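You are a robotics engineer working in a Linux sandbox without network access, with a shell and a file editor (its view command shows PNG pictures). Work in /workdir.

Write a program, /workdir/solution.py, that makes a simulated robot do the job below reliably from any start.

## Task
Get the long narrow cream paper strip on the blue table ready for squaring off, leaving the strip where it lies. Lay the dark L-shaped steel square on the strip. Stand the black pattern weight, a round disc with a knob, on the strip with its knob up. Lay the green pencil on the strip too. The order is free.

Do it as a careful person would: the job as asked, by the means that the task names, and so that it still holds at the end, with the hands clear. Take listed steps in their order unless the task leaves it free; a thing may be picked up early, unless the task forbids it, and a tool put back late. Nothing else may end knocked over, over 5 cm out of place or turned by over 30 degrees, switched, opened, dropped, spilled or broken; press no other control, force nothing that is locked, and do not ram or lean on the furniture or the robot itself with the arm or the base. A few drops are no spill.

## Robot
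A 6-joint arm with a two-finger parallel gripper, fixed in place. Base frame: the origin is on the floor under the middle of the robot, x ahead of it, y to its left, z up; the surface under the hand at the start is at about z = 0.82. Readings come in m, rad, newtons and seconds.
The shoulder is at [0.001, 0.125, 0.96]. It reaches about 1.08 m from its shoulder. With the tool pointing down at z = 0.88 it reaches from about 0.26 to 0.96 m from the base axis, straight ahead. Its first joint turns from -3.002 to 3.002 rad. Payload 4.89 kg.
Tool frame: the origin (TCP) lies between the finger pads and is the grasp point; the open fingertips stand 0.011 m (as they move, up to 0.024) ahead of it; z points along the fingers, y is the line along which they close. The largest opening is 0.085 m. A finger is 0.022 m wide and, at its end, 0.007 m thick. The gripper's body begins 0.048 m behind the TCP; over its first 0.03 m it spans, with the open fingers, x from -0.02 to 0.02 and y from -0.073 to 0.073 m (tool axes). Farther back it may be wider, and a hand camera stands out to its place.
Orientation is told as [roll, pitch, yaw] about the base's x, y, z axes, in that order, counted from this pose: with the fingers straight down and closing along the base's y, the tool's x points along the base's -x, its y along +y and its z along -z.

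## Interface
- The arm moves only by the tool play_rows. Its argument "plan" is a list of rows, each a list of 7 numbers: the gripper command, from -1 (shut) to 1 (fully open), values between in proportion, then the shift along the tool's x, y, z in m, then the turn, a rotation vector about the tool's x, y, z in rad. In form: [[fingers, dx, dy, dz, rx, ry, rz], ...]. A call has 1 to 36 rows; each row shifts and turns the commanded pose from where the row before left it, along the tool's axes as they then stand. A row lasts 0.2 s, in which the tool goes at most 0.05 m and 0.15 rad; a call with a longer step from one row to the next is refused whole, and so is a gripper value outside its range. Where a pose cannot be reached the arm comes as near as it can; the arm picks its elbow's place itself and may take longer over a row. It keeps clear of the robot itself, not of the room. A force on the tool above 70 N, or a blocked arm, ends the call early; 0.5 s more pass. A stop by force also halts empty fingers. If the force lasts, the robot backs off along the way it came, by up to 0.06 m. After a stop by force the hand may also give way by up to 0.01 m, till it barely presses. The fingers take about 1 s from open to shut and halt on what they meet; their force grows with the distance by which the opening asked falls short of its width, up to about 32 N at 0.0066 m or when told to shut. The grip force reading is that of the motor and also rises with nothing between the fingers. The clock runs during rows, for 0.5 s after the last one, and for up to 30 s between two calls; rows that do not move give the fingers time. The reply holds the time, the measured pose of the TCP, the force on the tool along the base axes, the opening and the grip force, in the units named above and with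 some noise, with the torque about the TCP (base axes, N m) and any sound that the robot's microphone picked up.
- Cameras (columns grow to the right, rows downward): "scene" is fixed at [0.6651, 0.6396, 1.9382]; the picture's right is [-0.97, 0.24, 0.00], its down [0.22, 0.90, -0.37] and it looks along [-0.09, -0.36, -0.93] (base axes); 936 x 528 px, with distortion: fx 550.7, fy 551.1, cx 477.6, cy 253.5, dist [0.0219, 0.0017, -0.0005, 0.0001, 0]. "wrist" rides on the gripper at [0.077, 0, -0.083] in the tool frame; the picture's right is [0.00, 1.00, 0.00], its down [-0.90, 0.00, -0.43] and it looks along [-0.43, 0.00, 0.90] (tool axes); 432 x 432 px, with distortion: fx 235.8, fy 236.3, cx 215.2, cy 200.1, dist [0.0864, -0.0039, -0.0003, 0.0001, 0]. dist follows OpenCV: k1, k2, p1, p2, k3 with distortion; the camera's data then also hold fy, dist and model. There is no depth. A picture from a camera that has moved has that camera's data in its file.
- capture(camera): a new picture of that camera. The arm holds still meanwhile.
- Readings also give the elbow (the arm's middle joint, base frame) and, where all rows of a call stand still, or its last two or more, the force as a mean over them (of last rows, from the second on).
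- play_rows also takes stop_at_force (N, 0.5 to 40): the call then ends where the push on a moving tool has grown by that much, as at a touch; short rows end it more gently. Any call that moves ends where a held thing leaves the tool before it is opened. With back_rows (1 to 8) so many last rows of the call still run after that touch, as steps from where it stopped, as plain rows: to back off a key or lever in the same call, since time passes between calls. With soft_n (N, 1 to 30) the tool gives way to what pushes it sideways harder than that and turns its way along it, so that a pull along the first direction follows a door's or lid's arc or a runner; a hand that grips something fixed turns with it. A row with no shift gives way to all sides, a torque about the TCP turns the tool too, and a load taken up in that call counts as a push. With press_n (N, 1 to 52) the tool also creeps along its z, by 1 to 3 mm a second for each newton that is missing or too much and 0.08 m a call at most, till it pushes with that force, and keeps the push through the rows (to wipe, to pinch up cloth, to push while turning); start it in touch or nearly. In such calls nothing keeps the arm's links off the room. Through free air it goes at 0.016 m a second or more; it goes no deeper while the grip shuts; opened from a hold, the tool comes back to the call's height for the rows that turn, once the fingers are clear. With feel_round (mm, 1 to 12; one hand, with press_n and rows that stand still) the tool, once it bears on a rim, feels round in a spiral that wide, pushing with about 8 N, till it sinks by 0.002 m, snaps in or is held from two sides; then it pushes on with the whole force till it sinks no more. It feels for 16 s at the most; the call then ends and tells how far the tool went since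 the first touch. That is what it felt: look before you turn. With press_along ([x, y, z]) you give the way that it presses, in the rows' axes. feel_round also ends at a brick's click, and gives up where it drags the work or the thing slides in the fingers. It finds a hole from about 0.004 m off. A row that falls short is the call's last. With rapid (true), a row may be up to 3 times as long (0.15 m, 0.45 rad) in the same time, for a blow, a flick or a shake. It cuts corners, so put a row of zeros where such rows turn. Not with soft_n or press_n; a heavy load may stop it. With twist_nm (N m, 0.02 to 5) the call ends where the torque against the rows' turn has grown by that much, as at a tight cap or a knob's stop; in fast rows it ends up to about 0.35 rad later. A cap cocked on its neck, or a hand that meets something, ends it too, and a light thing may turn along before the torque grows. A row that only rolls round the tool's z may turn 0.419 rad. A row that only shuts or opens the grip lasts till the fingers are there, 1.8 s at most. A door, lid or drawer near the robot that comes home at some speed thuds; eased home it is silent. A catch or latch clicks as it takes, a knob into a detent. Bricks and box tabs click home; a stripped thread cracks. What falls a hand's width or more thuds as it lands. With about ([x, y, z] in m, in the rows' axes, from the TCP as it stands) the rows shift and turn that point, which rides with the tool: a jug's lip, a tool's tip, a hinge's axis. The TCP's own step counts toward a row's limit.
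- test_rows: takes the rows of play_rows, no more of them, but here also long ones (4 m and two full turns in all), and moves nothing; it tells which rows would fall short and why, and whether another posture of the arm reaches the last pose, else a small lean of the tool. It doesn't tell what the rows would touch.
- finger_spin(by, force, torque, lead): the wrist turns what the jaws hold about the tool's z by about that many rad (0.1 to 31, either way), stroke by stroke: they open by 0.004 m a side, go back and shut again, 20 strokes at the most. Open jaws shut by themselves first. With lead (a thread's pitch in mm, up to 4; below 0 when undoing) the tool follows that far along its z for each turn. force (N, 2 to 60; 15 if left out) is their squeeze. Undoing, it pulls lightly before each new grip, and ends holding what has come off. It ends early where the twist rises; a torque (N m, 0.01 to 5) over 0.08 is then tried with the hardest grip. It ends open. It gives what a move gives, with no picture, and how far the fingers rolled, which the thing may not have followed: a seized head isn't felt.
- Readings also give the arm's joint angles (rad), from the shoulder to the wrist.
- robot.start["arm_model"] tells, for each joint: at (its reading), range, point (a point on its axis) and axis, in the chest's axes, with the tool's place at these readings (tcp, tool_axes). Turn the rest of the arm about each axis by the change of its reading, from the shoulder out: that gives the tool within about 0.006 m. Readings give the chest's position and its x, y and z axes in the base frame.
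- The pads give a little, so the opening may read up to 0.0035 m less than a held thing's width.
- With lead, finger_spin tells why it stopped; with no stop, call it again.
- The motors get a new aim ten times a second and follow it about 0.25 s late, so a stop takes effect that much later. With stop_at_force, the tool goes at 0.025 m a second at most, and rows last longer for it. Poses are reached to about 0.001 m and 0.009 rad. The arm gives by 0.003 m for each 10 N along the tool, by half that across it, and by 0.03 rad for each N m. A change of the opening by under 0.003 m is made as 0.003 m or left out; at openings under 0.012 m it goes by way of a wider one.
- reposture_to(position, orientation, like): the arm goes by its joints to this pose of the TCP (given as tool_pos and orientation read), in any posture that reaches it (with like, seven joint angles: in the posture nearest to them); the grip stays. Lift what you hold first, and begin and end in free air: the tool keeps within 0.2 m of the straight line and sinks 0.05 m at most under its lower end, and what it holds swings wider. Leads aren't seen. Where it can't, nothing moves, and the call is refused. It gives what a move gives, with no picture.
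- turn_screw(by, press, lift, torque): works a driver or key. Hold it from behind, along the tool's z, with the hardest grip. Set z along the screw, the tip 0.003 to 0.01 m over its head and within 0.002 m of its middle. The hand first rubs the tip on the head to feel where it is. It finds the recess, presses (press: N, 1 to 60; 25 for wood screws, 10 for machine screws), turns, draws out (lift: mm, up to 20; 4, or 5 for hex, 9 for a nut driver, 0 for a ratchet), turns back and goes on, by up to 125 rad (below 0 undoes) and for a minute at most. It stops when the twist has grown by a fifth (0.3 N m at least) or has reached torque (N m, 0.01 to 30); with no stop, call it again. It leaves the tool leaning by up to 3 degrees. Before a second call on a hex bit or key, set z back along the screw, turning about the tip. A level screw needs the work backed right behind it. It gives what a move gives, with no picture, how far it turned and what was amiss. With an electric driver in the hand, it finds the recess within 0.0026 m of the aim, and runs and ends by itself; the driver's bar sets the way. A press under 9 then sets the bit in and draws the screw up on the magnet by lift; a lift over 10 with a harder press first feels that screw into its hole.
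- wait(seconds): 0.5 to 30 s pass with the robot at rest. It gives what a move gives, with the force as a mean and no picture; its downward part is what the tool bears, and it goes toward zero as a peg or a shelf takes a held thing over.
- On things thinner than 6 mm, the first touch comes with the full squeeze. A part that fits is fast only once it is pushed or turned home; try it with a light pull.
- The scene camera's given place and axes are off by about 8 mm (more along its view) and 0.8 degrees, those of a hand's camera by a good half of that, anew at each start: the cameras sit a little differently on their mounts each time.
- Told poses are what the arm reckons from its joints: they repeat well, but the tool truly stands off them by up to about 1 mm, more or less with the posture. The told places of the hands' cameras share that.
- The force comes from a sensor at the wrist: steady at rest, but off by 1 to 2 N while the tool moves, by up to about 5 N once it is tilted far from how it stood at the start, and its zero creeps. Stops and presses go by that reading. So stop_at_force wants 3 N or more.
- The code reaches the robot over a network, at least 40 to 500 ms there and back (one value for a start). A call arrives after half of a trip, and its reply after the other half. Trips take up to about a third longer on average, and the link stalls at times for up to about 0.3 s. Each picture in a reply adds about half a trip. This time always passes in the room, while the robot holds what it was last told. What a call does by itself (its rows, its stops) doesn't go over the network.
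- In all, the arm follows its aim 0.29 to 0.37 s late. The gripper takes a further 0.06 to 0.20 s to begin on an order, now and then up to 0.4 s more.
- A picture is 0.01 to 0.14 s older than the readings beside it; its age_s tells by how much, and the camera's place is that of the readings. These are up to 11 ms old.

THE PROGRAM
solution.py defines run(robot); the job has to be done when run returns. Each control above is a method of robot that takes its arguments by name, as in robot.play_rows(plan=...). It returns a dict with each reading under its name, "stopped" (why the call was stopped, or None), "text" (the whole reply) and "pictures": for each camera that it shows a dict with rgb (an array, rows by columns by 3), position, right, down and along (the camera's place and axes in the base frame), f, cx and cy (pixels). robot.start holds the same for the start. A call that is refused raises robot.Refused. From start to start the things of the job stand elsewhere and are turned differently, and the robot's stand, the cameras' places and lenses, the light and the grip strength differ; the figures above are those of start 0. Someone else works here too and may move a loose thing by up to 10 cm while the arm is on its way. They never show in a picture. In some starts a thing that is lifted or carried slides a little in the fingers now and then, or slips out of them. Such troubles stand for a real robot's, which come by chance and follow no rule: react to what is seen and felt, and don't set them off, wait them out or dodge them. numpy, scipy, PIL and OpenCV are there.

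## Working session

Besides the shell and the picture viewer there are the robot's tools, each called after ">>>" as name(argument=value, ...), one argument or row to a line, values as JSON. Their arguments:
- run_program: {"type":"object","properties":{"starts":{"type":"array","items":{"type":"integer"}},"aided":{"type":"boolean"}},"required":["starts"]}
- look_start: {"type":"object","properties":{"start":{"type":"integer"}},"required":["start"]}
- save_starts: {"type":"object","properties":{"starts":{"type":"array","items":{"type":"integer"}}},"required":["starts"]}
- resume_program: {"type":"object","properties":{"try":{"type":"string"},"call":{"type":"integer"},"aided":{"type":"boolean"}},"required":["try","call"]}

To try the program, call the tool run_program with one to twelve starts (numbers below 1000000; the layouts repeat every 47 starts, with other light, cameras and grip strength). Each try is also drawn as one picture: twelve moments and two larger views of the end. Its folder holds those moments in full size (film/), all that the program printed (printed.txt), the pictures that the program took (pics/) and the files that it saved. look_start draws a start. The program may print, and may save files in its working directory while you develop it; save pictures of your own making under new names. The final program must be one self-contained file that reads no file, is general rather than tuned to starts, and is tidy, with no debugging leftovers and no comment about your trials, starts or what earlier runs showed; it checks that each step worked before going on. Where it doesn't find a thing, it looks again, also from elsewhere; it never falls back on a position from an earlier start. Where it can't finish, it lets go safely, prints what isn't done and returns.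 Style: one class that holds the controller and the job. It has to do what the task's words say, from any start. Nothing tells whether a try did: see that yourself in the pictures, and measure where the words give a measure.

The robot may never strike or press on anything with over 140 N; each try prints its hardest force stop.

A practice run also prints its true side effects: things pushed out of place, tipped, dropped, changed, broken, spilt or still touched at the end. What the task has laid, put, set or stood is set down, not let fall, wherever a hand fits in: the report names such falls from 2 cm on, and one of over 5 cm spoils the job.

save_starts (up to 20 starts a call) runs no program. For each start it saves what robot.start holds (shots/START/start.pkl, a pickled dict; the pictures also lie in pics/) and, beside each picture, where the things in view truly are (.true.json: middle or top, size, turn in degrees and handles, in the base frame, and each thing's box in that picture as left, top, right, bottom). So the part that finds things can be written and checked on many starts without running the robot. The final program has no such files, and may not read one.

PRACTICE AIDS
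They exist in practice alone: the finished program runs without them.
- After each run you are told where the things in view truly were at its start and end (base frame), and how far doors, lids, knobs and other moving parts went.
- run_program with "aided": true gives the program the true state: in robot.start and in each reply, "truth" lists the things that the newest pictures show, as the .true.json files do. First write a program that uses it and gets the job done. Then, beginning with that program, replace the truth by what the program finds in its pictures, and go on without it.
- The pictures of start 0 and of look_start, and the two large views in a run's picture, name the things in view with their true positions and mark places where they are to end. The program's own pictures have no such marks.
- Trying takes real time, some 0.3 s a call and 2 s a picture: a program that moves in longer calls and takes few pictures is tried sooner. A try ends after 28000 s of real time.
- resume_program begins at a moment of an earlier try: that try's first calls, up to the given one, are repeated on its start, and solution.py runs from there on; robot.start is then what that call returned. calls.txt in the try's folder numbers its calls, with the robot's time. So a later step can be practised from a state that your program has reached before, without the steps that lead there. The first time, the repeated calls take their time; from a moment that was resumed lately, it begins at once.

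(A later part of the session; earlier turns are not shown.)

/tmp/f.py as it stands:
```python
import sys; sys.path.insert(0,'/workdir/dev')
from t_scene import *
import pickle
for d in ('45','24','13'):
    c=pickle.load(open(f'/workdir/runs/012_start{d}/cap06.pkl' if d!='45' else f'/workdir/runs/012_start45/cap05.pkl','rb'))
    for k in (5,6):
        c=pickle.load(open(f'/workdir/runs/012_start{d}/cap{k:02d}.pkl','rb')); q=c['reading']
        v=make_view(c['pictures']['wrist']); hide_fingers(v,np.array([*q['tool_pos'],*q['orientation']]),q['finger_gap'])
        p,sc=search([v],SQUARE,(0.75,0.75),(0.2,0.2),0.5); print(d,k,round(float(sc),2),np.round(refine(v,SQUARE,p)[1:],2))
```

>>> run_program(
  starts=[48,49,51,52,53,54,55,57,58,59,60,61],
  aided=true,
)

```text
start 48: the program ran to its end; ended at 189 s after 88 calls; force stops 0; side effects: none; picture: runs/019_start48/film.png
truly, at the start (base frame, m): steel square middle [0.962, -0.023, 0.821], turned 5.0 degrees; long paper strip middle [0.387, 0.365, 0.821], its own corners [[0.013, 0.64, 0.836], [0.691, 0.004, 0.82], [0.766, 0.079, 0.82], [0.109, 0.685, 0.821]], 100% lying open; black pattern weight middle [0.824, 0.327, 0.847], turned 168.0 degrees; green pencil middle [0.678, 0.476, 0.824], turned -155.0 degrees; pattern sheet middle [0.39, 0.269, 0.82], its own corners [[0.212, 0.414, 0.82], [0.406, 0.041, 0.816], [0.561, 0.12, 0.82], [0.381, 0.5, 0.82]], 100% lying open
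truly, at the end (base frame, m): steel square middle [0.578, 0.129, 0.821], turned 136.0 degrees; long paper strip middle [0.387, 0.365, 0.821], its own corners [[0.013, 0.64, 0.836], [0.691, 0.004, 0.82], [0.766, 0.079, 0.82], [0.109, 0.685, 0.821]], 100% lying open; black pattern weight middle [0.214, 0.525, 0.847], turned -141.0 degrees; green pencil middle [0.619, 0.144, 0.824], turned 135.0 degrees; pattern sheet middle [0.39, 0.269, 0.82], its own corners [[0.212, 0.414, 0.82], [0.406, 0.041, 0.816], [0.561, 0.12, 0.82], [0.381, 0.5, 0.82]], 100% lying open
truly, parts that move: black binder clip arm turns from 0 (shut) to 30 (open) degrees: -0 at the start, -0 to -0 on the way, -0 at the end; silver binder clip arm turns from 0 (shut) to 30 (open) degrees: -0 at the start, -0 to -0 on the way, -0 at the end
Weight, square and pencil are on the strip.
w s! s(1,0.834) p? p

start 49: the program ran to its end; ended at 165 s after 86 calls; force stops 0; side effects: none; picture: runs/019_start49/film.png
truly, at the start (base frame, m): steel square middle [0.955, 0.036, 0.821], turned 39.0 degrees; long paper strip middle [0.422, 0.4, 0.821], its own corners [[0.048, 0.675, 0.836], [0.726, 0.039, 0.82], [0.802, 0.114, 0.82], [0.144, 0.72, 0.821]], 100% lying open; black pattern weight middle [0.78, 0.455, 0.847], turned 111.0 degrees; green pencil middle [0.482, 0.588, 0.824], turned 165.0 degrees; pattern sheet middle [0.425, 0.304, 0.82], its own corners [[0.248, 0.449, 0.82], [0.441, 0.077, 0.816], [0.596, 0.155, 0.82], [0.417, 0.535, 0.82]], 100% lying open
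truly, at the end (base frame, m): steel square middle [0.614, 0.162, 0.821], turned 136.0 degrees; long paper strip middle [0.422, 0.4, 0.821], its own corners [[0.048, 0.676, 0.836], [0.726, 0.039, 0.82], [0.802, 0.114, 0.82], [0.144, 0.72, 0.821]], 100% lying open; black pattern weight middle [0.251, 0.561, 0.847], turned 132.0 degrees; green pencil middle [0.654, 0.179, 0.824], turned 135.0 degrees; pattern sheet middle [0.425, 0.304, 0.82], its own corners [[0.248, 0.449, 0.82], [0.441, 0.077, 0.816], [0.596, 0.155, 0.82], [0.417, 0.535, 0.82]], 100% lying open
truly, parts that move: black binder clip arm turns from 0 (shut) to 30 (open) degrees: -0 at the start, -0 to -0 on the way, -0 at the end; silver binder clip arm turns from 0 (shut) to 30 (open) degrees: -0 at the start, -0 to -0 on the way, -0 at the end
Weight, square and pencil are on the strip.
w? w! w s(1,0.833) p(37,0.832)

start 51: the program ran to its end; ended at 120 s after 67 calls; force stops 0; side effects: none; picture: runs/019_start51/film.png
truly, at the start (base frame, m): steel square middle [0.889, -0.109, 0.821], turned -142.0 degrees; long paper strip middle [0.422, 0.4, 0.821], its own corners [[0.048, 0.675, 0.836], [0.726, 0.039, 0.82], [0.801, 0.115, 0.82], [0.144, 0.72, 0.821]], 100% lying open; black pattern weight middle [0.794, 0.499, 0.847], turned 36.0 degrees; green pencil middle [0.434, 0.649, 0.824], turned -147.0 degrees; pattern sheet middle [0.425, 0.304, 0.82], its own corners [[0.247, 0.449, 0.82], [0.441, 0.077, 0.816], [0.596, 0.156, 0.82], [0.417, 0.535, 0.82]], 100% lying open
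truly, at the end (base frame, m): steel square middle [0.615, 0.164, 0.821], turned 136.0 degrees; long paper strip middle [0.422, 0.4, 0.821], its own corners [[0.048, 0.676, 0.836], [0.726, 0.039, 0.82], [0.801, 0.115, 0.82], [0.144, 0.72, 0.821]], 100% lying open; black pattern weight middle [0.25, 0.562, 0.847], turned 73.0 degrees; green pencil middle [0.659, 0.18, 0.824], turned 135.0 degrees; pattern sheet middle [0.425, 0.304, 0.82], its own corners [[0.247, 0.45, 0.82], [0.441, 0.077, 0.816], [0.596, 0.156, 0.82], [0.417, 0.535, 0.82]], 100% lying open
Weight, square and pencil are on the strip.
w s(1,0.833) p

start 52: the program ran to its end; ended at 135 s after 67 calls; force stops 0; side effects: none; picture: runs/019_start52/film.png
truly, at the start (base frame, m): steel square middle [0.834, 0.015, 0.821], turned -132.0 degrees; long paper strip middle [0.422, 0.471, 0.821], its own corners [[0.048, 0.746, 0.836], [0.726, 0.11, 0.82], [0.802, 0.185, 0.82], [0.144, 0.791, 0.821]], 100% lying open; black pattern weight middle [0.608, 0.655, 0.847], turned -35.0 degrees; green pencil middle [0.471, 0.748, 0.824], turned -143.0 degrees; pattern sheet middle [0.425, 0.375, 0.82], its own corners [[0.248, 0.52, 0.82], [0.441, 0.147, 0.816], [0.596, 0.226, 0.82], [0.417, 0.606, 0.82]], 100% lying open
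truly, at the end (base frame, m): steel square middle [0.613, 0.234, 0.821], turned 137.0 degrees; long paper strip middle [0.422, 0.471, 0.821], its own corners [[0.048, 0.746, 0.836], [0.726, 0.11, 0.82], [0.801, 0.185, 0.82], [0.144, 0.791, 0.821]], 100% lying open; black pattern weight middle [0.25, 0.632, 0.847], turned -11.0 degrees; green pencil middle [0.656, 0.25, 0.824], turned 135.0 degrees; pattern sheet middle [0.425, 0.375, 0.82], its own corners [[0.248, 0.52, 0.82], [0.441, 0.147, 0.816], [0.596, 0.226, 0.82], [0.417, 0.606, 0.82]], 100% lying open
Weight, square and pencil are on the strip.
w s p

start 53: the program ran to its end; ended at 261 s after 110 calls; force stops 0; side effects: none; picture: runs/019_start53/film.png
truly, at the start (base frame, m): steel square middle [1.037, 0.112, 0.821], turned -47.0 degrees; long paper strip middle [0.387, 0.436, 0.821], its own corners [[0.013, 0.711, 0.836], [0.691, 0.075, 0.82], [0.766, 0.15, 0.82], [0.108, 0.755, 0.821]], 100% lying open; black pattern weight middle [0.845, 0.507, 0.847], turned 132.0 degrees; green pencil middle [0.64, 0.508, 0.824], turned 150.0 degrees
truly, at the end (base frame, m): steel square middle [0.578, 0.199, 0.821], turned 136.0 degrees; long paper strip middle [0.387, 0.436, 0.821], its own corners [[0.012, 0.711, 0.836], [0.691, 0.075, 0.82], [0.766, 0.15, 0.82], [0.108, 0.756, 0.821]], 100% lying open; black pattern weight middle [0.214, 0.598, 0.847], turned 175.0 degrees; green pencil middle [0.619, 0.212, 0.824], turned 135.0 degrees; pattern sheet middle [0.39, 0.34, 0.82], its own corners [[0.212, 0.485, 0.82], [0.406, 0.112, 0.816], [0.561, 0.191, 0.82], [0.381, 0.571, 0.82]], 100% lying open
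truly, parts that move: black binder clip arm turns from 0 (shut) to 30 (open) degrees: -0 at the start, -0 to -0 on the way, -0 at the end; silver binder clip arm turns from 0 (shut) to 30 (open) degrees: -0 at the start, -0 to -0 on the way, -0 at the end
Weight, square and pencil are on the strip.
w s! s! s p! p(150,0.836)

start 54: the program ran to its end; ended at 155 s after 76 calls; force stops 0; side effects: none; picture: runs/019_start54/film.png
truly, at the start (base frame, m): steel square middle [0.928, -0.073, 0.821], turned -59.0 degrees; long paper strip middle [0.422, 0.4, 0.821], its own corners [[0.048, 0.675, 0.836], [0.726, 0.039, 0.82], [0.801, 0.115, 0.82], [0.144, 0.72, 0.821]], 100% lying open; black pattern weight middle [0.814, 0.33, 0.847], turned -60.0 degrees; green pencil middle [0.469, 0.52, 0.824], turned -42.0 degrees; pattern sheet middle [0.425, 0.304, 0.82], its own corners [[0.247, 0.449, 0.82], [0.441, 0.077, 0.816], [0.596, 0.156, 0.82], [0.417, 0.535, 0.82]], 100% lying open
truly, at the end (base frame, m): steel square middle [0.614, 0.161, 0.821], turned 137.0 degrees; long paper strip middle [0.422, 0.4, 0.821], its own corners [[0.048, 0.676, 0.836], [0.726, 0.039, 0.82], [0.801, 0.114, 0.82], [0.144, 0.72, 0.821]], 100% lying open; black pattern weight middle [0.251, 0.561, 0.847], turned -12.0 degrees; green pencil middle [0.655, 0.18, 0.824], turned -44.0 degrees; pattern sheet middle [0.425, 0.304, 0.82], its own corners [[0.247, 0.449, 0.82], [0.441, 0.077, 0.816], [0.596, 0.156, 0.82], [0.417, 0.535, 0.82]], 100% lying open
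Weight, square and pencil are on the strip.
w s? s p

start 55: the program ran to its end; ended at 128 s after 67 calls; force stops 0; side effects: none; picture: runs/019_start55/film.png
truly, at the start (base frame, m): steel square middle [0.925, 0.303, 0.821], turned 51.0 degrees; long paper strip middle [0.422, 0.471, 0.821], its own corners [[0.048, 0.746, 0.836], [0.726, 0.11, 0.82], [0.802, 0.185, 0.82], [0.144, 0.791, 0.821]], 100% lying open; black pattern weight middle [0.774, 0.636, 0.847], turned -103.0 degrees; green pencil middle [0.607, 0.547, 0.824], turned -119.0 degrees; pattern sheet middle [0.425, 0.375, 0.82], its own corners [[0.248, 0.52, 0.82], [0.441, 0.147, 0.816], [0.596, 0.226, 0.82], [0.417, 0.606, 0.82]], 100% lying open
truly, at the end (base frame, m): steel square middle [0.613, 0.234, 0.821], turned 136.0 degrees; long paper strip middle [0.422, 0.471, 0.821], its own corners [[0.048, 0.746, 0.836], [0.726, 0.11, 0.82], [0.801, 0.185, 0.82], [0.144, 0.791, 0.821]], 100% lying open; black pattern weight middle [0.253, 0.634, 0.847], turned -72.0 degrees; green pencil middle [0.657, 0.251, 0.824], turned -44.0 degrees; pattern sheet middle [0.425, 0.375, 0.82], its own corners [[0.248, 0.52, 0.82], [0.441, 0.147, 0.816], [0.596, 0.226, 0.82], [0.417, 0.606, 0.82]], 100% lying open
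truly, parts that move: black binder clip arm turns from 0 (shut) to 30 (open) degrees: -0 at the start, -0 to -0 on the way, -0 at the end
Weight, square and pencil are on the strip.
w s p

start 57: the program ran to its end; ended at 122 s after 67 calls; force stops 0; side effects: none; picture: runs/019_start57/film.png
truly, at the start (base frame, m): steel square middle [1.052, -0.065, 0.821], turned -120.0 degrees; long paper strip middle [0.422, 0.33, 0.821], its own corners [[0.048, 0.605, 0.836], [0.726, -0.031, 0.82], [0.802, 0.044, 0.82], [0.144, 0.649, 0.821]], 100% lying open; black pattern weight middle [0.696, 0.292, 0.847], turned 58.0 degrees; green pencil middle [0.48, 0.632, 0.824], turned -22.0 degrees; pattern sheet middle [0.425, 0.234, 0.82], its own corners [[0.247, 0.379, 0.82], [0.441, 0.006, 0.816], [0.596, 0.085, 0.82], [0.417, 0.465, 0.82]], 100% lying open
truly, at the end (base frame, m): steel square middle [0.616, 0.09, 0.821], turned 137.0 degrees; long paper strip middle [0.422, 0.33, 0.821], its own corners [[0.048, 0.605, 0.836], [0.727, -0.031, 0.82], [0.802, 0.044, 0.82], [0.144, 0.649, 0.821]], 100% lying open; black pattern weight middle [0.25, 0.492, 0.847], turned 102.0 degrees; green pencil middle [0.658, 0.11, 0.824], turned -44.0 degrees; pattern sheet middle [0.425, 0.234, 0.82], its own corners [[0.247, 0.379, 0.82], [0.441, 0.006, 0.816], [0.596, 0.085, 0.82], [0.417, 0.465, 0.82]], 100% lying open
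truly, parts that move: black binder clip arm turns from 0 (shut) to 30 (open) degrees: -0 at the start, -0 to -0 on the way, -0 at the end; silver binder clip arm turns from 0 (shut) to 30 (open) degrees: -0 at the start, -0 to -0 on the way, -0 at the end
Weight, square and pencil are on the strip.
w s(1,0.833) p

start 58: the program ran to its end; ended at 139 s after 75 calls; force stops 0; side effects: none; picture: runs/019_start58/film.png
truly, at the start (base frame, m): steel square middle [0.951, -0.037, 0.821], turned -121.0 degrees; long paper strip middle [0.422, 0.4, 0.821], its own corners [[0.048, 0.675, 0.836], [0.726, 0.039, 0.82], [0.802, 0.114, 0.82], [0.144, 0.72, 0.821]], 100% lying open; black pattern weight middle [0.848, 0.448, 0.847], turned -55.0 degrees; green pencil middle [0.469, 0.692, 0.824], turned -137.0 degrees
truly, at the end (base frame, m): steel square middle [0.614, 0.164, 0.821], turned 136.0 degrees; long paper strip middle [0.422, 0.4, 0.821], its own corners [[0.048, 0.676, 0.836], [0.726, 0.039, 0.82], [0.802, 0.114, 0.82], [0.144, 0.72, 0.821]], 100% lying open; black pattern weight middle [0.251, 0.558, 0.847], turned -17.0 degrees; green pencil middle [0.653, 0.178, 0.824], turned 135.0 degrees; pattern sheet middle [0.425, 0.304, 0.82], its own corners [[0.248, 0.449, 0.82], [0.441, 0.077, 0.816], [0.596, 0.155, 0.82], [0.417, 0.535, 0.82]], 100% lying open
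truly, parts that move: black binder clip arm turns from 0 (shut) to 30 (open) degrees: -0 at the start, -0 to -0 on the way, -0 at the end
Weight, square and pencil are on the strip.
w? w s p

start 59: the program ran to its end; ended at 132 s after 67 calls; force stops 0; side effects: none; picture: runs/019_start59/film.png
truly, at the start (base frame, m): steel square middle [1.075, 0.013, 0.821], turned -136.0 degrees; long paper strip middle [0.422, 0.4, 0.821], its own corners [[0.048, 0.675, 0.836], [0.726, 0.039, 0.82], [0.802, 0.114, 0.82], [0.144, 0.72, 0.821]], 100% lying open; black pattern weight middle [0.561, 0.496, 0.847], turned -31.0 degrees; green pencil middle [0.624, 0.685, 0.824], turned 83.0 degrees
truly, at the end (base frame, m): steel square middle [0.614, 0.164, 0.821], turned 136.0 degrees; long paper strip middle [0.422, 0.4, 0.821], its own corners [[0.048, 0.676, 0.836], [0.726, 0.039, 0.82], [0.801, 0.114, 0.82], [0.144, 0.72, 0.821]], 100% lying open; black pattern weight middle [0.251, 0.562, 0.847], turned -5.0 degrees; green pencil middle [0.654, 0.178, 0.824], turned 136.0 degrees; pattern sheet middle [0.425, 0.304, 0.82], its own corners [[0.248, 0.449, 0.82], [0.441, 0.077, 0.816], [0.596, 0.155, 0.82], [0.417, 0.535, 0.82]], 100% lying open
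truly, parts that move: black binder clip arm turns from 0 (shut) to 30 (open) degrees: -0 at the start, -0 to -0 on the way, -0 at the end; silver binder clip arm turns from 0 (shut) to 30 (open) degrees: -0 at the start, -0 to -0 on the way, -0 at the end
Weight, square and pencil are on the strip.
w s p(1,0.835)

start 60: the program ran to its end; ended at 145 s after 75 calls; force stops 0; side effects: none; picture: runs/019_start60/film.png
truly, at the start (base frame, m): steel square middle [0.797, -0.162, 0.821], turned -175.0 degrees; long paper strip middle [0.422, 0.4, 0.821], its own corners [[0.048, 0.675, 0.836], [0.726, 0.039, 0.82], [0.802, 0.114, 0.82], [0.144, 0.72, 0.821]], 100% lying open; black pattern weight middle [0.786, 0.472, 0.847], turned -58.0 degrees; green pencil middle [0.629, 0.628, 0.824], turned -70.0 degrees; pattern sheet middle [0.425, 0.304, 0.82], its own corners [[0.248, 0.449, 0.82], [0.441, 0.077, 0.816], [0.596, 0.155, 0.82], [0.417, 0.535, 0.82]], 100% lying open
truly, at the end (base frame, m): steel square middle [0.613, 0.162, 0.821], turned 137.0 degrees; long paper strip middle [0.422, 0.4, 0.821], its own corners [[0.048, 0.676, 0.836], [0.726, 0.039, 0.82], [0.801, 0.114, 0.82], [0.144, 0.72, 0.821]], 100% lying open; black pattern weight middle [0.25, 0.559, 0.847], turned -25.0 degrees; green pencil middle [0.655, 0.178, 0.824], turned -45.0 degrees; pattern sheet middle [0.425, 0.304, 0.82], its own corners [[0.247, 0.449, 0.82], [0.441, 0.077, 0.816], [0.596, 0.155, 0.82], [0.417, 0.535, 0.82]], 100% lying open
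Weight, square and pencil are on the strip.
w? w s p

start 61: the program ran to its end; ended at 126 s after 67 calls; force stops 0; side effects: none; picture: runs/019_start61/film.png
truly, at the start (base frame, m): steel square middle [0.976, 0.012, 0.821], turned -120.0 degrees; long paper strip middle [0.458, 0.365, 0.821], its own corners [[0.084, 0.64, 0.836], [0.762, 0.004, 0.82], [0.837, 0.079, 0.82], [0.18, 0.685, 0.821]], 100% lying open; black pattern weight middle [0.788, 0.317, 0.847], turned -90.0 degrees; green pencil middle [0.47, 0.659, 0.824], turned -54.0 degrees; pattern sheet middle [0.461, 0.269, 0.82], its own corners [[0.283, 0.414, 0.82], [0.477, 0.041, 0.816], [0.632, 0.12, 0.82], [0.452, 0.5, 0.82]], 100% lying open
truly, at the end (base frame, m): steel square middle [0.649, 0.125, 0.821], turned 137.0 degrees; long paper strip middle [0.458, 0.365, 0.821], its own corners [[0.083, 0.64, 0.836], [0.762, 0.004, 0.82], [0.837, 0.079, 0.82], [0.179, 0.685, 0.821]], 100% lying open; black pattern weight middle [0.286, 0.529, 0.847], turned -47.0 degrees; green pencil middle [0.691, 0.145, 0.824], turned -45.0 degrees; pattern sheet middle [0.461, 0.269, 0.82], its own corners [[0.283, 0.414, 0.82], [0.476, 0.041, 0.816], [0.632, 0.12, 0.82], [0.452, 0.5, 0.82]], 100% lying open
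truly, parts that move: black binder clip arm turns from 0 (shut) to 30 (open) degrees: -0 at the start, -0 to -0 on the way, -0 at the end
Weight, square and pencil are on the strip.
w s p(1,0.835)
```

```bash
cd /workdir && cat dev/build.sh && wc -l dev/vision.py dev/job.py dev/tail.py && cat dev/vision.py
```

```text
cd /workdir; cat dev/vision.py dev/job.py > solution.py; for f in "$@"; do cat dev/$f.py >> solution.py; done; python3 -c "import ast;ast.parse(open('solution.py').read())"
  390 dev/vision.py
  346 dev/job.py
   58 dev/tail.py
  794 total
"""Lays the steel square, the black pattern weight and the green pencil on the paper strip."""
from itertools import product
from types import SimpleNamespace

import cv2
import numpy as np
from scipy import ndimage
from scipy.optimize import least_squares
from scipy.spatial.transform import Rotation

TABLE_Z = 0.82
SHOULDER = np.array([0.06, 0.0, 0.96])      # where the first two joint axes cross
MAX_SPAN = 0.803                            # shoulder to wrist, with the elbow still a little bent
CAMERA = np.array([0.077, 0.0, -0.083])     # the hand camera in the tool frame
FULL_OPENING = 0.085
CARRY_HEIGHT = 0.015                        # low, so that a thing that slips hardly falls
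WORK_AREA = (0.6, 0.3), (0.6, 0.7)          # middle and half sizes of all that the arm can reach


# ------------------------------------------------------------------ plane geometry
# A place on the table is (x, y, angle).

def unit(angle):
    return np.stack([np.cos(angle), np.sin(angle)], -1)


def wrap(angle, period=2 * np.pi):
    return (angle + period / 2) % period - period / 2


def turned(points, angle):
    x, y = points[..., 0], points[..., 1]
    return np.stack([x * np.cos(angle) - y * np.sin(angle), x * np.sin(angle) + y * np.cos(angle)], -1)


def to_world(place, points):
    return turned(np.asarray(points, float), place[2]) + place[:2]


def to_local(place, points):
    return turned(np.asarray(points, float) - place[:2], -place[2])


def at_height(points, z):
    return np.concatenate([points, np.broadcast_to(z, points.shape[:-1])[..., None]], -1)


# ------------------------------------------------------------------ the things

def make_shape(name, points, normals, sides, height=0.0, period=2 * np.pi):
    """An outline: points, their outward normals and the side that each belongs to.

    `period` is the turn after which it looks the same, 0 for a disc."""
    points = np.array(points)
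    return SimpleNamespace(name=name, points=points, normals=np.array(normals), sides=np.array(sides),
                           height=height, period=period, radius=np.linalg.norm(points, axis=1).max())


def polygon(corners, sides, spacing):
    points, normals, point_sides = [], [], []
    for a, b, side in zip(corners, np.roll(corners, -1, 0), sides):
        length = np.linalg.norm(b - a)
        count = max(1, round(length / spacing))
        points += [a + (b - a) * (i + 0.5) / count for i in range(count)]
        normals += [turned((b - a) / length, -np.pi / 2)] * count
        point_sides += [side] * count
    return points, normals, point_sides


def rectangle(length, width):
    return np.array([(-1, -1), (1, -1), (1, 1), (-1, 1)]) * (length / 2, width / 2)


# The square's origin is on its long arm, abreast of its centre of mass: pinched there, it hangs level.
SQUARE_CORNER = np.array([-0.114, -0.0175])
SQUARE_OUTLINE = SQUARE_CORNER + [(0, 0), (0.305, 0), (0.305, 0.035), (0.025, 0.035), (0.025, 0.203), (0, 0.203)]
SQUARE_MIDDLE = SQUARE_CORNER + (0.1525, 0.1015)
PENCIL_LENGTH = 0.176
KNOB_Z = TABLE_Z + 0.042

SQUARE = make_shape("square", *polygon(SQUARE_OUTLINE, (0, 0, 1, 2, 3, 3), 0.008), height=0.0018)
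WEIGHT = make_shape("weight", *polygon(0.04 * unit(np.arange(32) * np.pi / 16), np.arange(32) // 8, 0.008),
                    height=0.017, period=0)
PENCIL = make_shape("pencil", *polygon(rectangle(0.138, 0.008), (0, 0, 1, 1), 0.003),
                    height=0.006, period=np.pi)
STRIP = make_shape("strip", *polygon(rectangle(0.92, 0.1), (0, 0, 1, 1), 0.02), period=np.pi)


# ------------------------------------------------------------------ pictures

def ramp(value, low, high):
    return np.clip((value - low) / (high - low), 0, 1)


def likeness_maps(rgb):
    """How much each pixel looks like each thing (0 to 1), judged against the table's own colour."""
    log = np.log(cv2.GaussianBlur(rgb.astype("f4"), (0, 0), 0.7) + 8)
    blue = log[..., 2] - log[..., 0]
    counts, edges = np.histogram(blue, np.arange(0.3, 0.75, 0.01))
    mode = edges[np.argmax(ndimage.gaussian_filter1d(counts * (edges[:-1] - 0.28), 2))]
    cloth = np.abs(blue - mode) < 0.08
    colour = log - np.median(log[cloth] if cloth.any() else log.reshape(-1, 3), axis=0)
    light = colour.mean(-1)
    warm = colour[..., 0] - colour[..., 2]
    green = colour[..., 1] - (colour[..., 0] + colour[..., 2]) / 2
    paper = ramp(light, 0.3, 0.7) * ramp(warm, 0.1, 0.25) * ramp(-warm, -1.0, -0.85)
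    table = ramp(-np.abs(warm), -0.25, -0.15) * ramp(-np.abs(green), -0.25, -0.15) * ramp(light, -0.8, -0.6)
    return {
        "strip": paper,
        "table": table,
        "ground": np.minimum(table + paper, 1),
        "weight": ramp(warm, 0.1, 0.35) * ramp(-warm, -0.75, -0.6) * ramp(-np.abs(green), -0.25, -0.12)
        * ramp(-light, -0.55, -0.15),
        "pencil": ramp(green, 0.08, 0.45),
        "square": np.maximum(ramp(warm, 0.08, 0.35), ramp(-light, 0.15, 0.45)) * (1 - paper)
        * ramp(-green, -0.3, -0.15),
    }


def make_view(picture):
    return SimpleNamespace(
        position=np.array(picture["position"], float),
        axes=np.column_stack([picture[k] for k in ("right", "down", "along")]).astype(float),
        matrix=np.array([[picture["f"], 0, picture["cx"]],
                         [0, picture.get("fy", picture["f"]), picture["cy"]], [0, 0, 1.0]]),
        dist=np.array(picture.get("dist", np.zeros(5)), float),
        maps=likeness_maps(picture["rgb"]),
        clear=np.ones(picture["rgb"].shape[:2], "f4"))


def remounted(view, error):
    """The view with its camera shifted and turned by `error` (six numbers, camera axes)."""
    return SimpleNamespace(**{**vars(view), "position": view.position + view.axes @ error[:3],
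                              "axes": view.axes @ Rotation.from_rotvec(error[3:]).as_matrix()})


def project(view, points):
    local = (points - view.position) @ view.axes
    depth = np.maximum(local[..., 2], 1e-3)
    x, y = np.clip(local[..., 0] / depth, -2, 2), np.clip(local[..., 1] / depth, -2, 2)
    k1, k2, p1, p2, k3 = view.dist
    r2 = x * x + y * y
    gain = 1 + r2 * (k1 + r2 * (k2 + r2 * k3))
    gain = np.where(r2 > 3, np.maximum(gain, 1), gain)
    bent = np.stack([x * gain + 2 * p1 * x * y + p2 * (r2 + 2 * x * x),
                     y * gain + p1 * (r2 + 2 * y * y) + 2 * p2 * x * y], -1)
    return bent * np.diag(view.matrix)[:2] + view.matrix[:2, 2]


def rays(view, pixels):
    flat = cv2.undistortPoints(pixels.reshape(-1, 1, 2).astype(float), view.matrix, view.dist)
    return at_height(flat[:, 0], 1.0)


def on_table(view, camera_rays):
    directions = camera_rays @ view.axes.T
    return view.position + directions * (TABLE_Z - view.position[2]) / directions[:, 2:]


def sample(image, pixels):
    return ndimage.map_coordinates(image, [pixels[..., 1], pixels[..., 0]], order=1)


def top_view(views, name, place, half, step, z=TABLE_Z):
    """A likeness map redrawn from above round `place`, indexed [x, y]; NaN where no view sees."""
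    axes = [np.arange(-round(h / step), round(h / step) + 1) * step for h in half]
    grid = at_height(to_world(place, np.stack(np.meshgrid(*axes, indexing="ij"), -1)), z)
    total = seen = 0
    for view in views:
        pixels = project(view, grid)
        clear = sample(view.clear, pixels) > 0.99
        total, seen = total + sample(view.maps[name], pixels) * clear, seen + clear
    return np.where(seen > 0, total / np.maximum(seen, 1), np.nan).astype("f4"), axes


def hide_thing(view, shape, place):
    """Marks the pixels on and close round the thing as not clear."""
    outline = to_world(place, shape.points + 0.005 * shape.normals)
    cv2.fillPoly(view.clear, [project(view, at_height(outline, TABLE_Z + shape.height)).astype("i4")], 0)


def search(views, shape, centre, half, strictness=1.0):
    """The place within `half` of `centre` where the shape stands out best, and its score (1 at most).

    `strictness` is how much it counts against a place that what lies round it is not bare ground."""
    is_paper = shape.name == "strip"
    step, inset, outset = (0.008, 0.02, 0.02) if is_paper else (0.003, 0.004, 0.008)
    margin = int((shape.radius + outset) / step) + 2
    area = np.array([*centre, 0]), np.add(half, margin * step), step, TABLE_Z + shape.height / 2
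    inside, (xs, ys) = top_view(views, shape.name, *area)
    ground, _ = top_view(views, "table" if is_paper else "ground", *area)
    outside = np.nan_to_num(np.maximum(inside, (1 - ground) * strictness), nan=0.3)
    inside = np.nan_to_num(inside)
    rows, columns = len(xs) - 2 * margin, len(ys) - 2 * margin
    inner, outer = shape.points - shape.normals * inset, shape.points + shape.normals * outset

    def mean_at(image, points):
        total = np.zeros((rows, columns), "f4")
        for i, j in np.round(points / step).astype(int) + margin:
            total += image[i:i + rows, j:j + columns]
        return total / len(points)

    best = (None, -np.inf)
    for angle in np.arange(0, shape.period or 0.01, 2.5 * step / shape.radius):
        sides = np.array([mean_at(inside, turned(inner[shape.sides == side][::2], angle))
                          - mean_at(outside, turned(outer[shape.sides == side][::2], angle))
                          for side in np.unique(shape.sides)])
        score = (sides.mean(0) + sides.min(0)) / 2
        i, j = np.unravel_index(score.argmax(), score.shape)
        if score[i, j] > best[1]:
            best = np.array([centre[0] + xs[i + margin], centre[1] + ys[j + margin], angle]), score[i, j]
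    return best


def outline_contrast(view, shape, places, offset, lift):
    """For each place and outline point: the step in likeness across it, and whether it is in sight."""
    points = turned(shape.points, places[:, 2:]) + places[:, None, :2]
    normals = turned(shape.normals, places[:, 2:])
    far_side = np.sum((points - view.position[:2]) * normals, -1) > 0
    z = TABLE_Z + lift + shape.height * far_side
    inner, outer = (project(view, at_height(points + normals * d, z)) for d in (-offset, offset))
    seen = np.minimum(sample(view.clear, inner), sample(view.clear, outer)) > 0.99
    return (sample(view.maps[shape.name], inner) - sample(view.maps[shape.name], outer)) * seen, seen


def refine(view, shape, place, steps=(0.003, 0.0012, 0.0004), lift=0.0):
    """Snaps the outline onto the picture, by up to three of each step: place, contrast, share in sight."""
    pixel = np.linalg.norm(view.position - [*place[:2], TABLE_Z + lift]) / view.matrix[0, 0]
    counts = np.arange(-3, 4)
    grid = np.array(list(product(counts, counts, counts / shape.radius if shape.period else [0])))
    for step in steps:
        places = place + grid * step
        contrast, seen = outline_contrast(view, shape, places, max(step, 1.5 * pixel), lift)
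        score = (contrast * seen.all(0)).sum(1) - 0.03 * np.abs(grid[:, :2]).sum(1)
        place = places[score.argmax()]
    contrast, seen = outline_contrast(view, shape, place[None], max(0.002, 2 * pixel), lift)
    return place, contrast.sum() / max(seen.sum(), 1), seen.mean()


def paper_outline(view):
    """The signed distance from the paper's rim in pixels, and rays to where that rim meets the table."""
    paper = view.maps["strip"] > 0.5
    paper = ndimage.binary_opening(ndimage.binary_closing(paper, iterations=2), iterations=5)
    distance = np.where(paper, ndimage.distance_transform_edt(paper) - 0.5, 0.5 - ndimage.distance_transform_edt(~paper))
    distance = ndimage.gaussian_filter(distance, 1.5)
    rim = np.argwhere(np.abs(distance) < 0.4)[:, ::-1].astype(float)
    inward = np.stack([sample(g, rim) for g in np.gradient(distance)[::-1]], -1)
    rim -= inward * sample(distance, rim)[:, None]
    good = (np.linalg.norm(inward, axis=1) > 0.9) & (sample(view.maps["table"], rim - 5 * inward) > 0.8)
    good &= sample(ndimage.minimum_filter(view.clear, 17, mode="constant"), rim) > 0.99
    return distance, rays(view, rim[good]) if good.any() else np.zeros((0, 3))


def mount_error(views):
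    """How the hand camera sits off its told place: the error that makes the paper's rim agree in all views."""
    outlines = [paper_outline(view) for view in views]
    spread = np.repeat([0.004, 0.008], 3)

    def mapped(error, a, b, keep=slice(None)):
        return project(remounted(views[b], error), on_table(remounted(views[a], error), outlines[a][1][keep]))

    error = np.zeros(6)
    for tolerance in (6.0, 1.5, 0.5):
        pairs = []
        for a, b in product(range(len(views)), repeat=2):
            pixels = mapped(error, a, b)
            keep = sample(ndimage.minimum_filter(views[b].clear, 31, mode="constant"), pixels) > 0.99
            keep &= np.abs(sample(outlines[b][0], pixels)) < 5 * tolerance
            if a != b and keep.any():
                pairs.append((a, b, keep))

        def residuals(scaled):
            misses = [sample(outlines[b][0], mapped(scaled * spread, a, b, keep)) for a, b, keep in pairs]
            return np.concatenate([*misses, *[scaled * tolerance] * 20])

        error = spread * least_squares(residuals, error / spread, loss="soft_l1", f_scale=tolerance, max_nfev=15).x
    return error


def measure_strip(views, axis):
    """Finds the two parts of the strip that no other paper covers, or None.

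    "long" has its origin at the corner where the strip's freer edge begins, x along that edge and y across
    the strip. "short" has its origin on the middle line of the other bare part, away from the strip's end."""
    step = 0.002
    image, (along, across) = top_view(views, "strip", axis, (0.62, 0.14), step)
    paper = ndimage.binary_closing(np.nan_to_num(image) > 0.5, iterations=2)
    middle = len(across) // 2
    low = -(np.argmin(paper[:, middle::-1], 1) - 0.5) * step
    high = (np.argmin(paper[:, middle:], 1) - 0.5) * step
    on_paper = paper[:, middle]
    free_low, free_high = on_paper & (low > -0.075), on_paper & (high < 0.075)
    if free_high.sum() > free_low.sum():
        return measure_strip(views, axis + (0, 0, np.pi)) if axis[2] < np.pi else None
    bare = ndimage.binary_closing(free_low & free_high & (high - low > 0.07) & (high - low < 0.125), iterations=3)
    runs = [run for run, in ndimage.find_objects(ndimage.label(bare)[0]) if (run.stop - run.start) * step > 0.12]
    if not runs or (runs[-1].stop - runs[0].start) * step < 0.6:
        return None

    def part(origin, slope, rows, end=()):
        place = np.array([*to_world(axis, origin), axis[2] + np.arctan(slope)])
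        rim = [((along[i], edge[i]), (0, sign), sign) for edge, free, sign in ((low, free_low, -1), (high, free_high, 1))
               for i in rows[::4] if free[i]]
        points, normals, sides = zip(*rim, *end)
        rim = make_shape("strip", to_local(place, to_world(axis, points)), normals, sides)
        return SimpleNamespace(place=place, rim=rim, width=np.median((high - low)[rows][bare[rows]]))

    start = along[runs[0].start] - step / 2
    rows = np.flatnonzero(free_low & (along > start + 0.01) & (along < start + 0.32))
    line = least_squares(lambda p: p[0] * (along[rows] - start) + p[1] - low[rows], (0, np.median(low[rows])),
                         loss="cauchy", f_scale=step)
    slope, offset = line.x
    end = [((start, offset + y), (-1, 0), 0) for y in np.arange(0.01, 0.08, 0.005)]
    spot = max(runs[-1].start + round(0.085 / step), runs[-1].stop - round(0.25 / step))
    spot = min(spot, runs[-1].stop - round(0.05 / step))
    near = np.flatnonzero(bare & (np.abs(along - along[spot]) < 0.08))
    return {"long": part((start, offset), slope, rows, end),
            "short": part((along[spot], np.median((low + high)[near]) / 2), 0, near)}


# ------------------------------------------------------------------ the arm
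# A pose of the hand is (x, y, z, roll, pitch, yaw), with the yaw not wrapped.

def tool_axes(pose):
    return Rotation.from_euler("xyz", pose[3:]).as_matrix() * (-1, 1, -1)


def raised(pose, height):
    return pose + (0, 0, height, 0, 0, 0)


def pose_with(tool_point, target, roll, pitch, yaw):
    """The pose of this orientation that brings a point of the tool frame to `target`."""
    pose = np.array([0, 0, 0, roll, pitch, yaw], float)
    pose[:3] = target - tool_axes(pose) @ tool_point
    return pose


def fingertip(gap):
    """How far the fingertips stand ahead of the TCP at this opening."""
    return np.interp(gap, (0.015, 0.035, 0.05, 0.06, 0.085), (0.024, 0.023, 0.0207, 0.0187, 0.0108))


def tip_depth(pose, gap):
    """How far the lowest corner of the fingertips lies under the TCP."""
    return np.abs(tool_axes(pose)[2]) @ (0.011, gap / 2 + 0.007, fingertip(gap))


def arm_posture(pose):
    """The span from shoulder to wrist and the last joint's angle that the pose needs."""
    axes = tool_axes(pose)
    wrist = pose[:3] - 0.242 * axes[:, 2] - SHOULDER
    first = np.arctan2(wrist[1], wrist[0]) - np.arcsin(0.134 / max(np.hypot(*wrist[:2]), 0.135))
    ahead = np.append(unit(first), 0)
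    link = np.cross((-ahead[1], ahead[0], 0), axes[:, 2])
    link /= np.linalg.norm(link)
    joint = wrist + 0.1 * link
    last = np.arctan2(np.cross(link, axes[:, 0]) @ axes[:, 2], link @ axes[:, 0])
    return np.hypot(joint @ ahead, joint[2]), first - pose[5] + wrap(last - first + pose[5])


def reachable(pose):
    span, last = arm_posture(pose)
    return span < MAX_SPAN and abs(last) < 2.9


def heading(point):
    return np.arctan2(point[1] - SHOULDER[1], point[0] - SHOULDER[0])


def drawn_in(pose):
    """The pose, moved toward the robot as far as it takes to reach it."""
    pose = pose.copy()
    for _ in range(4):
        pose[:2] -= max(arm_posture(pose)[0] - MAX_SPAN, 0) * unit(heading(pose))
    return pose


def hide_fingers(view, pose, gap):
    """Marks the pixels that the gripper covers as not clear."""
    tip = fingertip(gap)
    pad = list(product((-0.014, 0.014), (gap / 2 - 0.002, gap / 2 + 0.016), (tip + 0.003, tip - 0.04)))
    link = list(product((-0.022, 0.022), (gap / 2 - 0.002, 0.08), (tip - 0.036, -0.055)))
    body = list(product((-0.03, 0.032), (-0.08, 0.08), (-0.046, -0.06)))
    for box, side in product((pad, link, body), (1, -1)):
        pixels = project(view, pose[:3] + (np.array(box) * (1, side, 1)) @ tool_axes(pose).T)
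        cv2.fillConvexPoly(view.clear, cv2.convexHull(pixels.astype("i4")), 0)
    view.clear = ndimage.minimum_filter(view.clear, 7)
```

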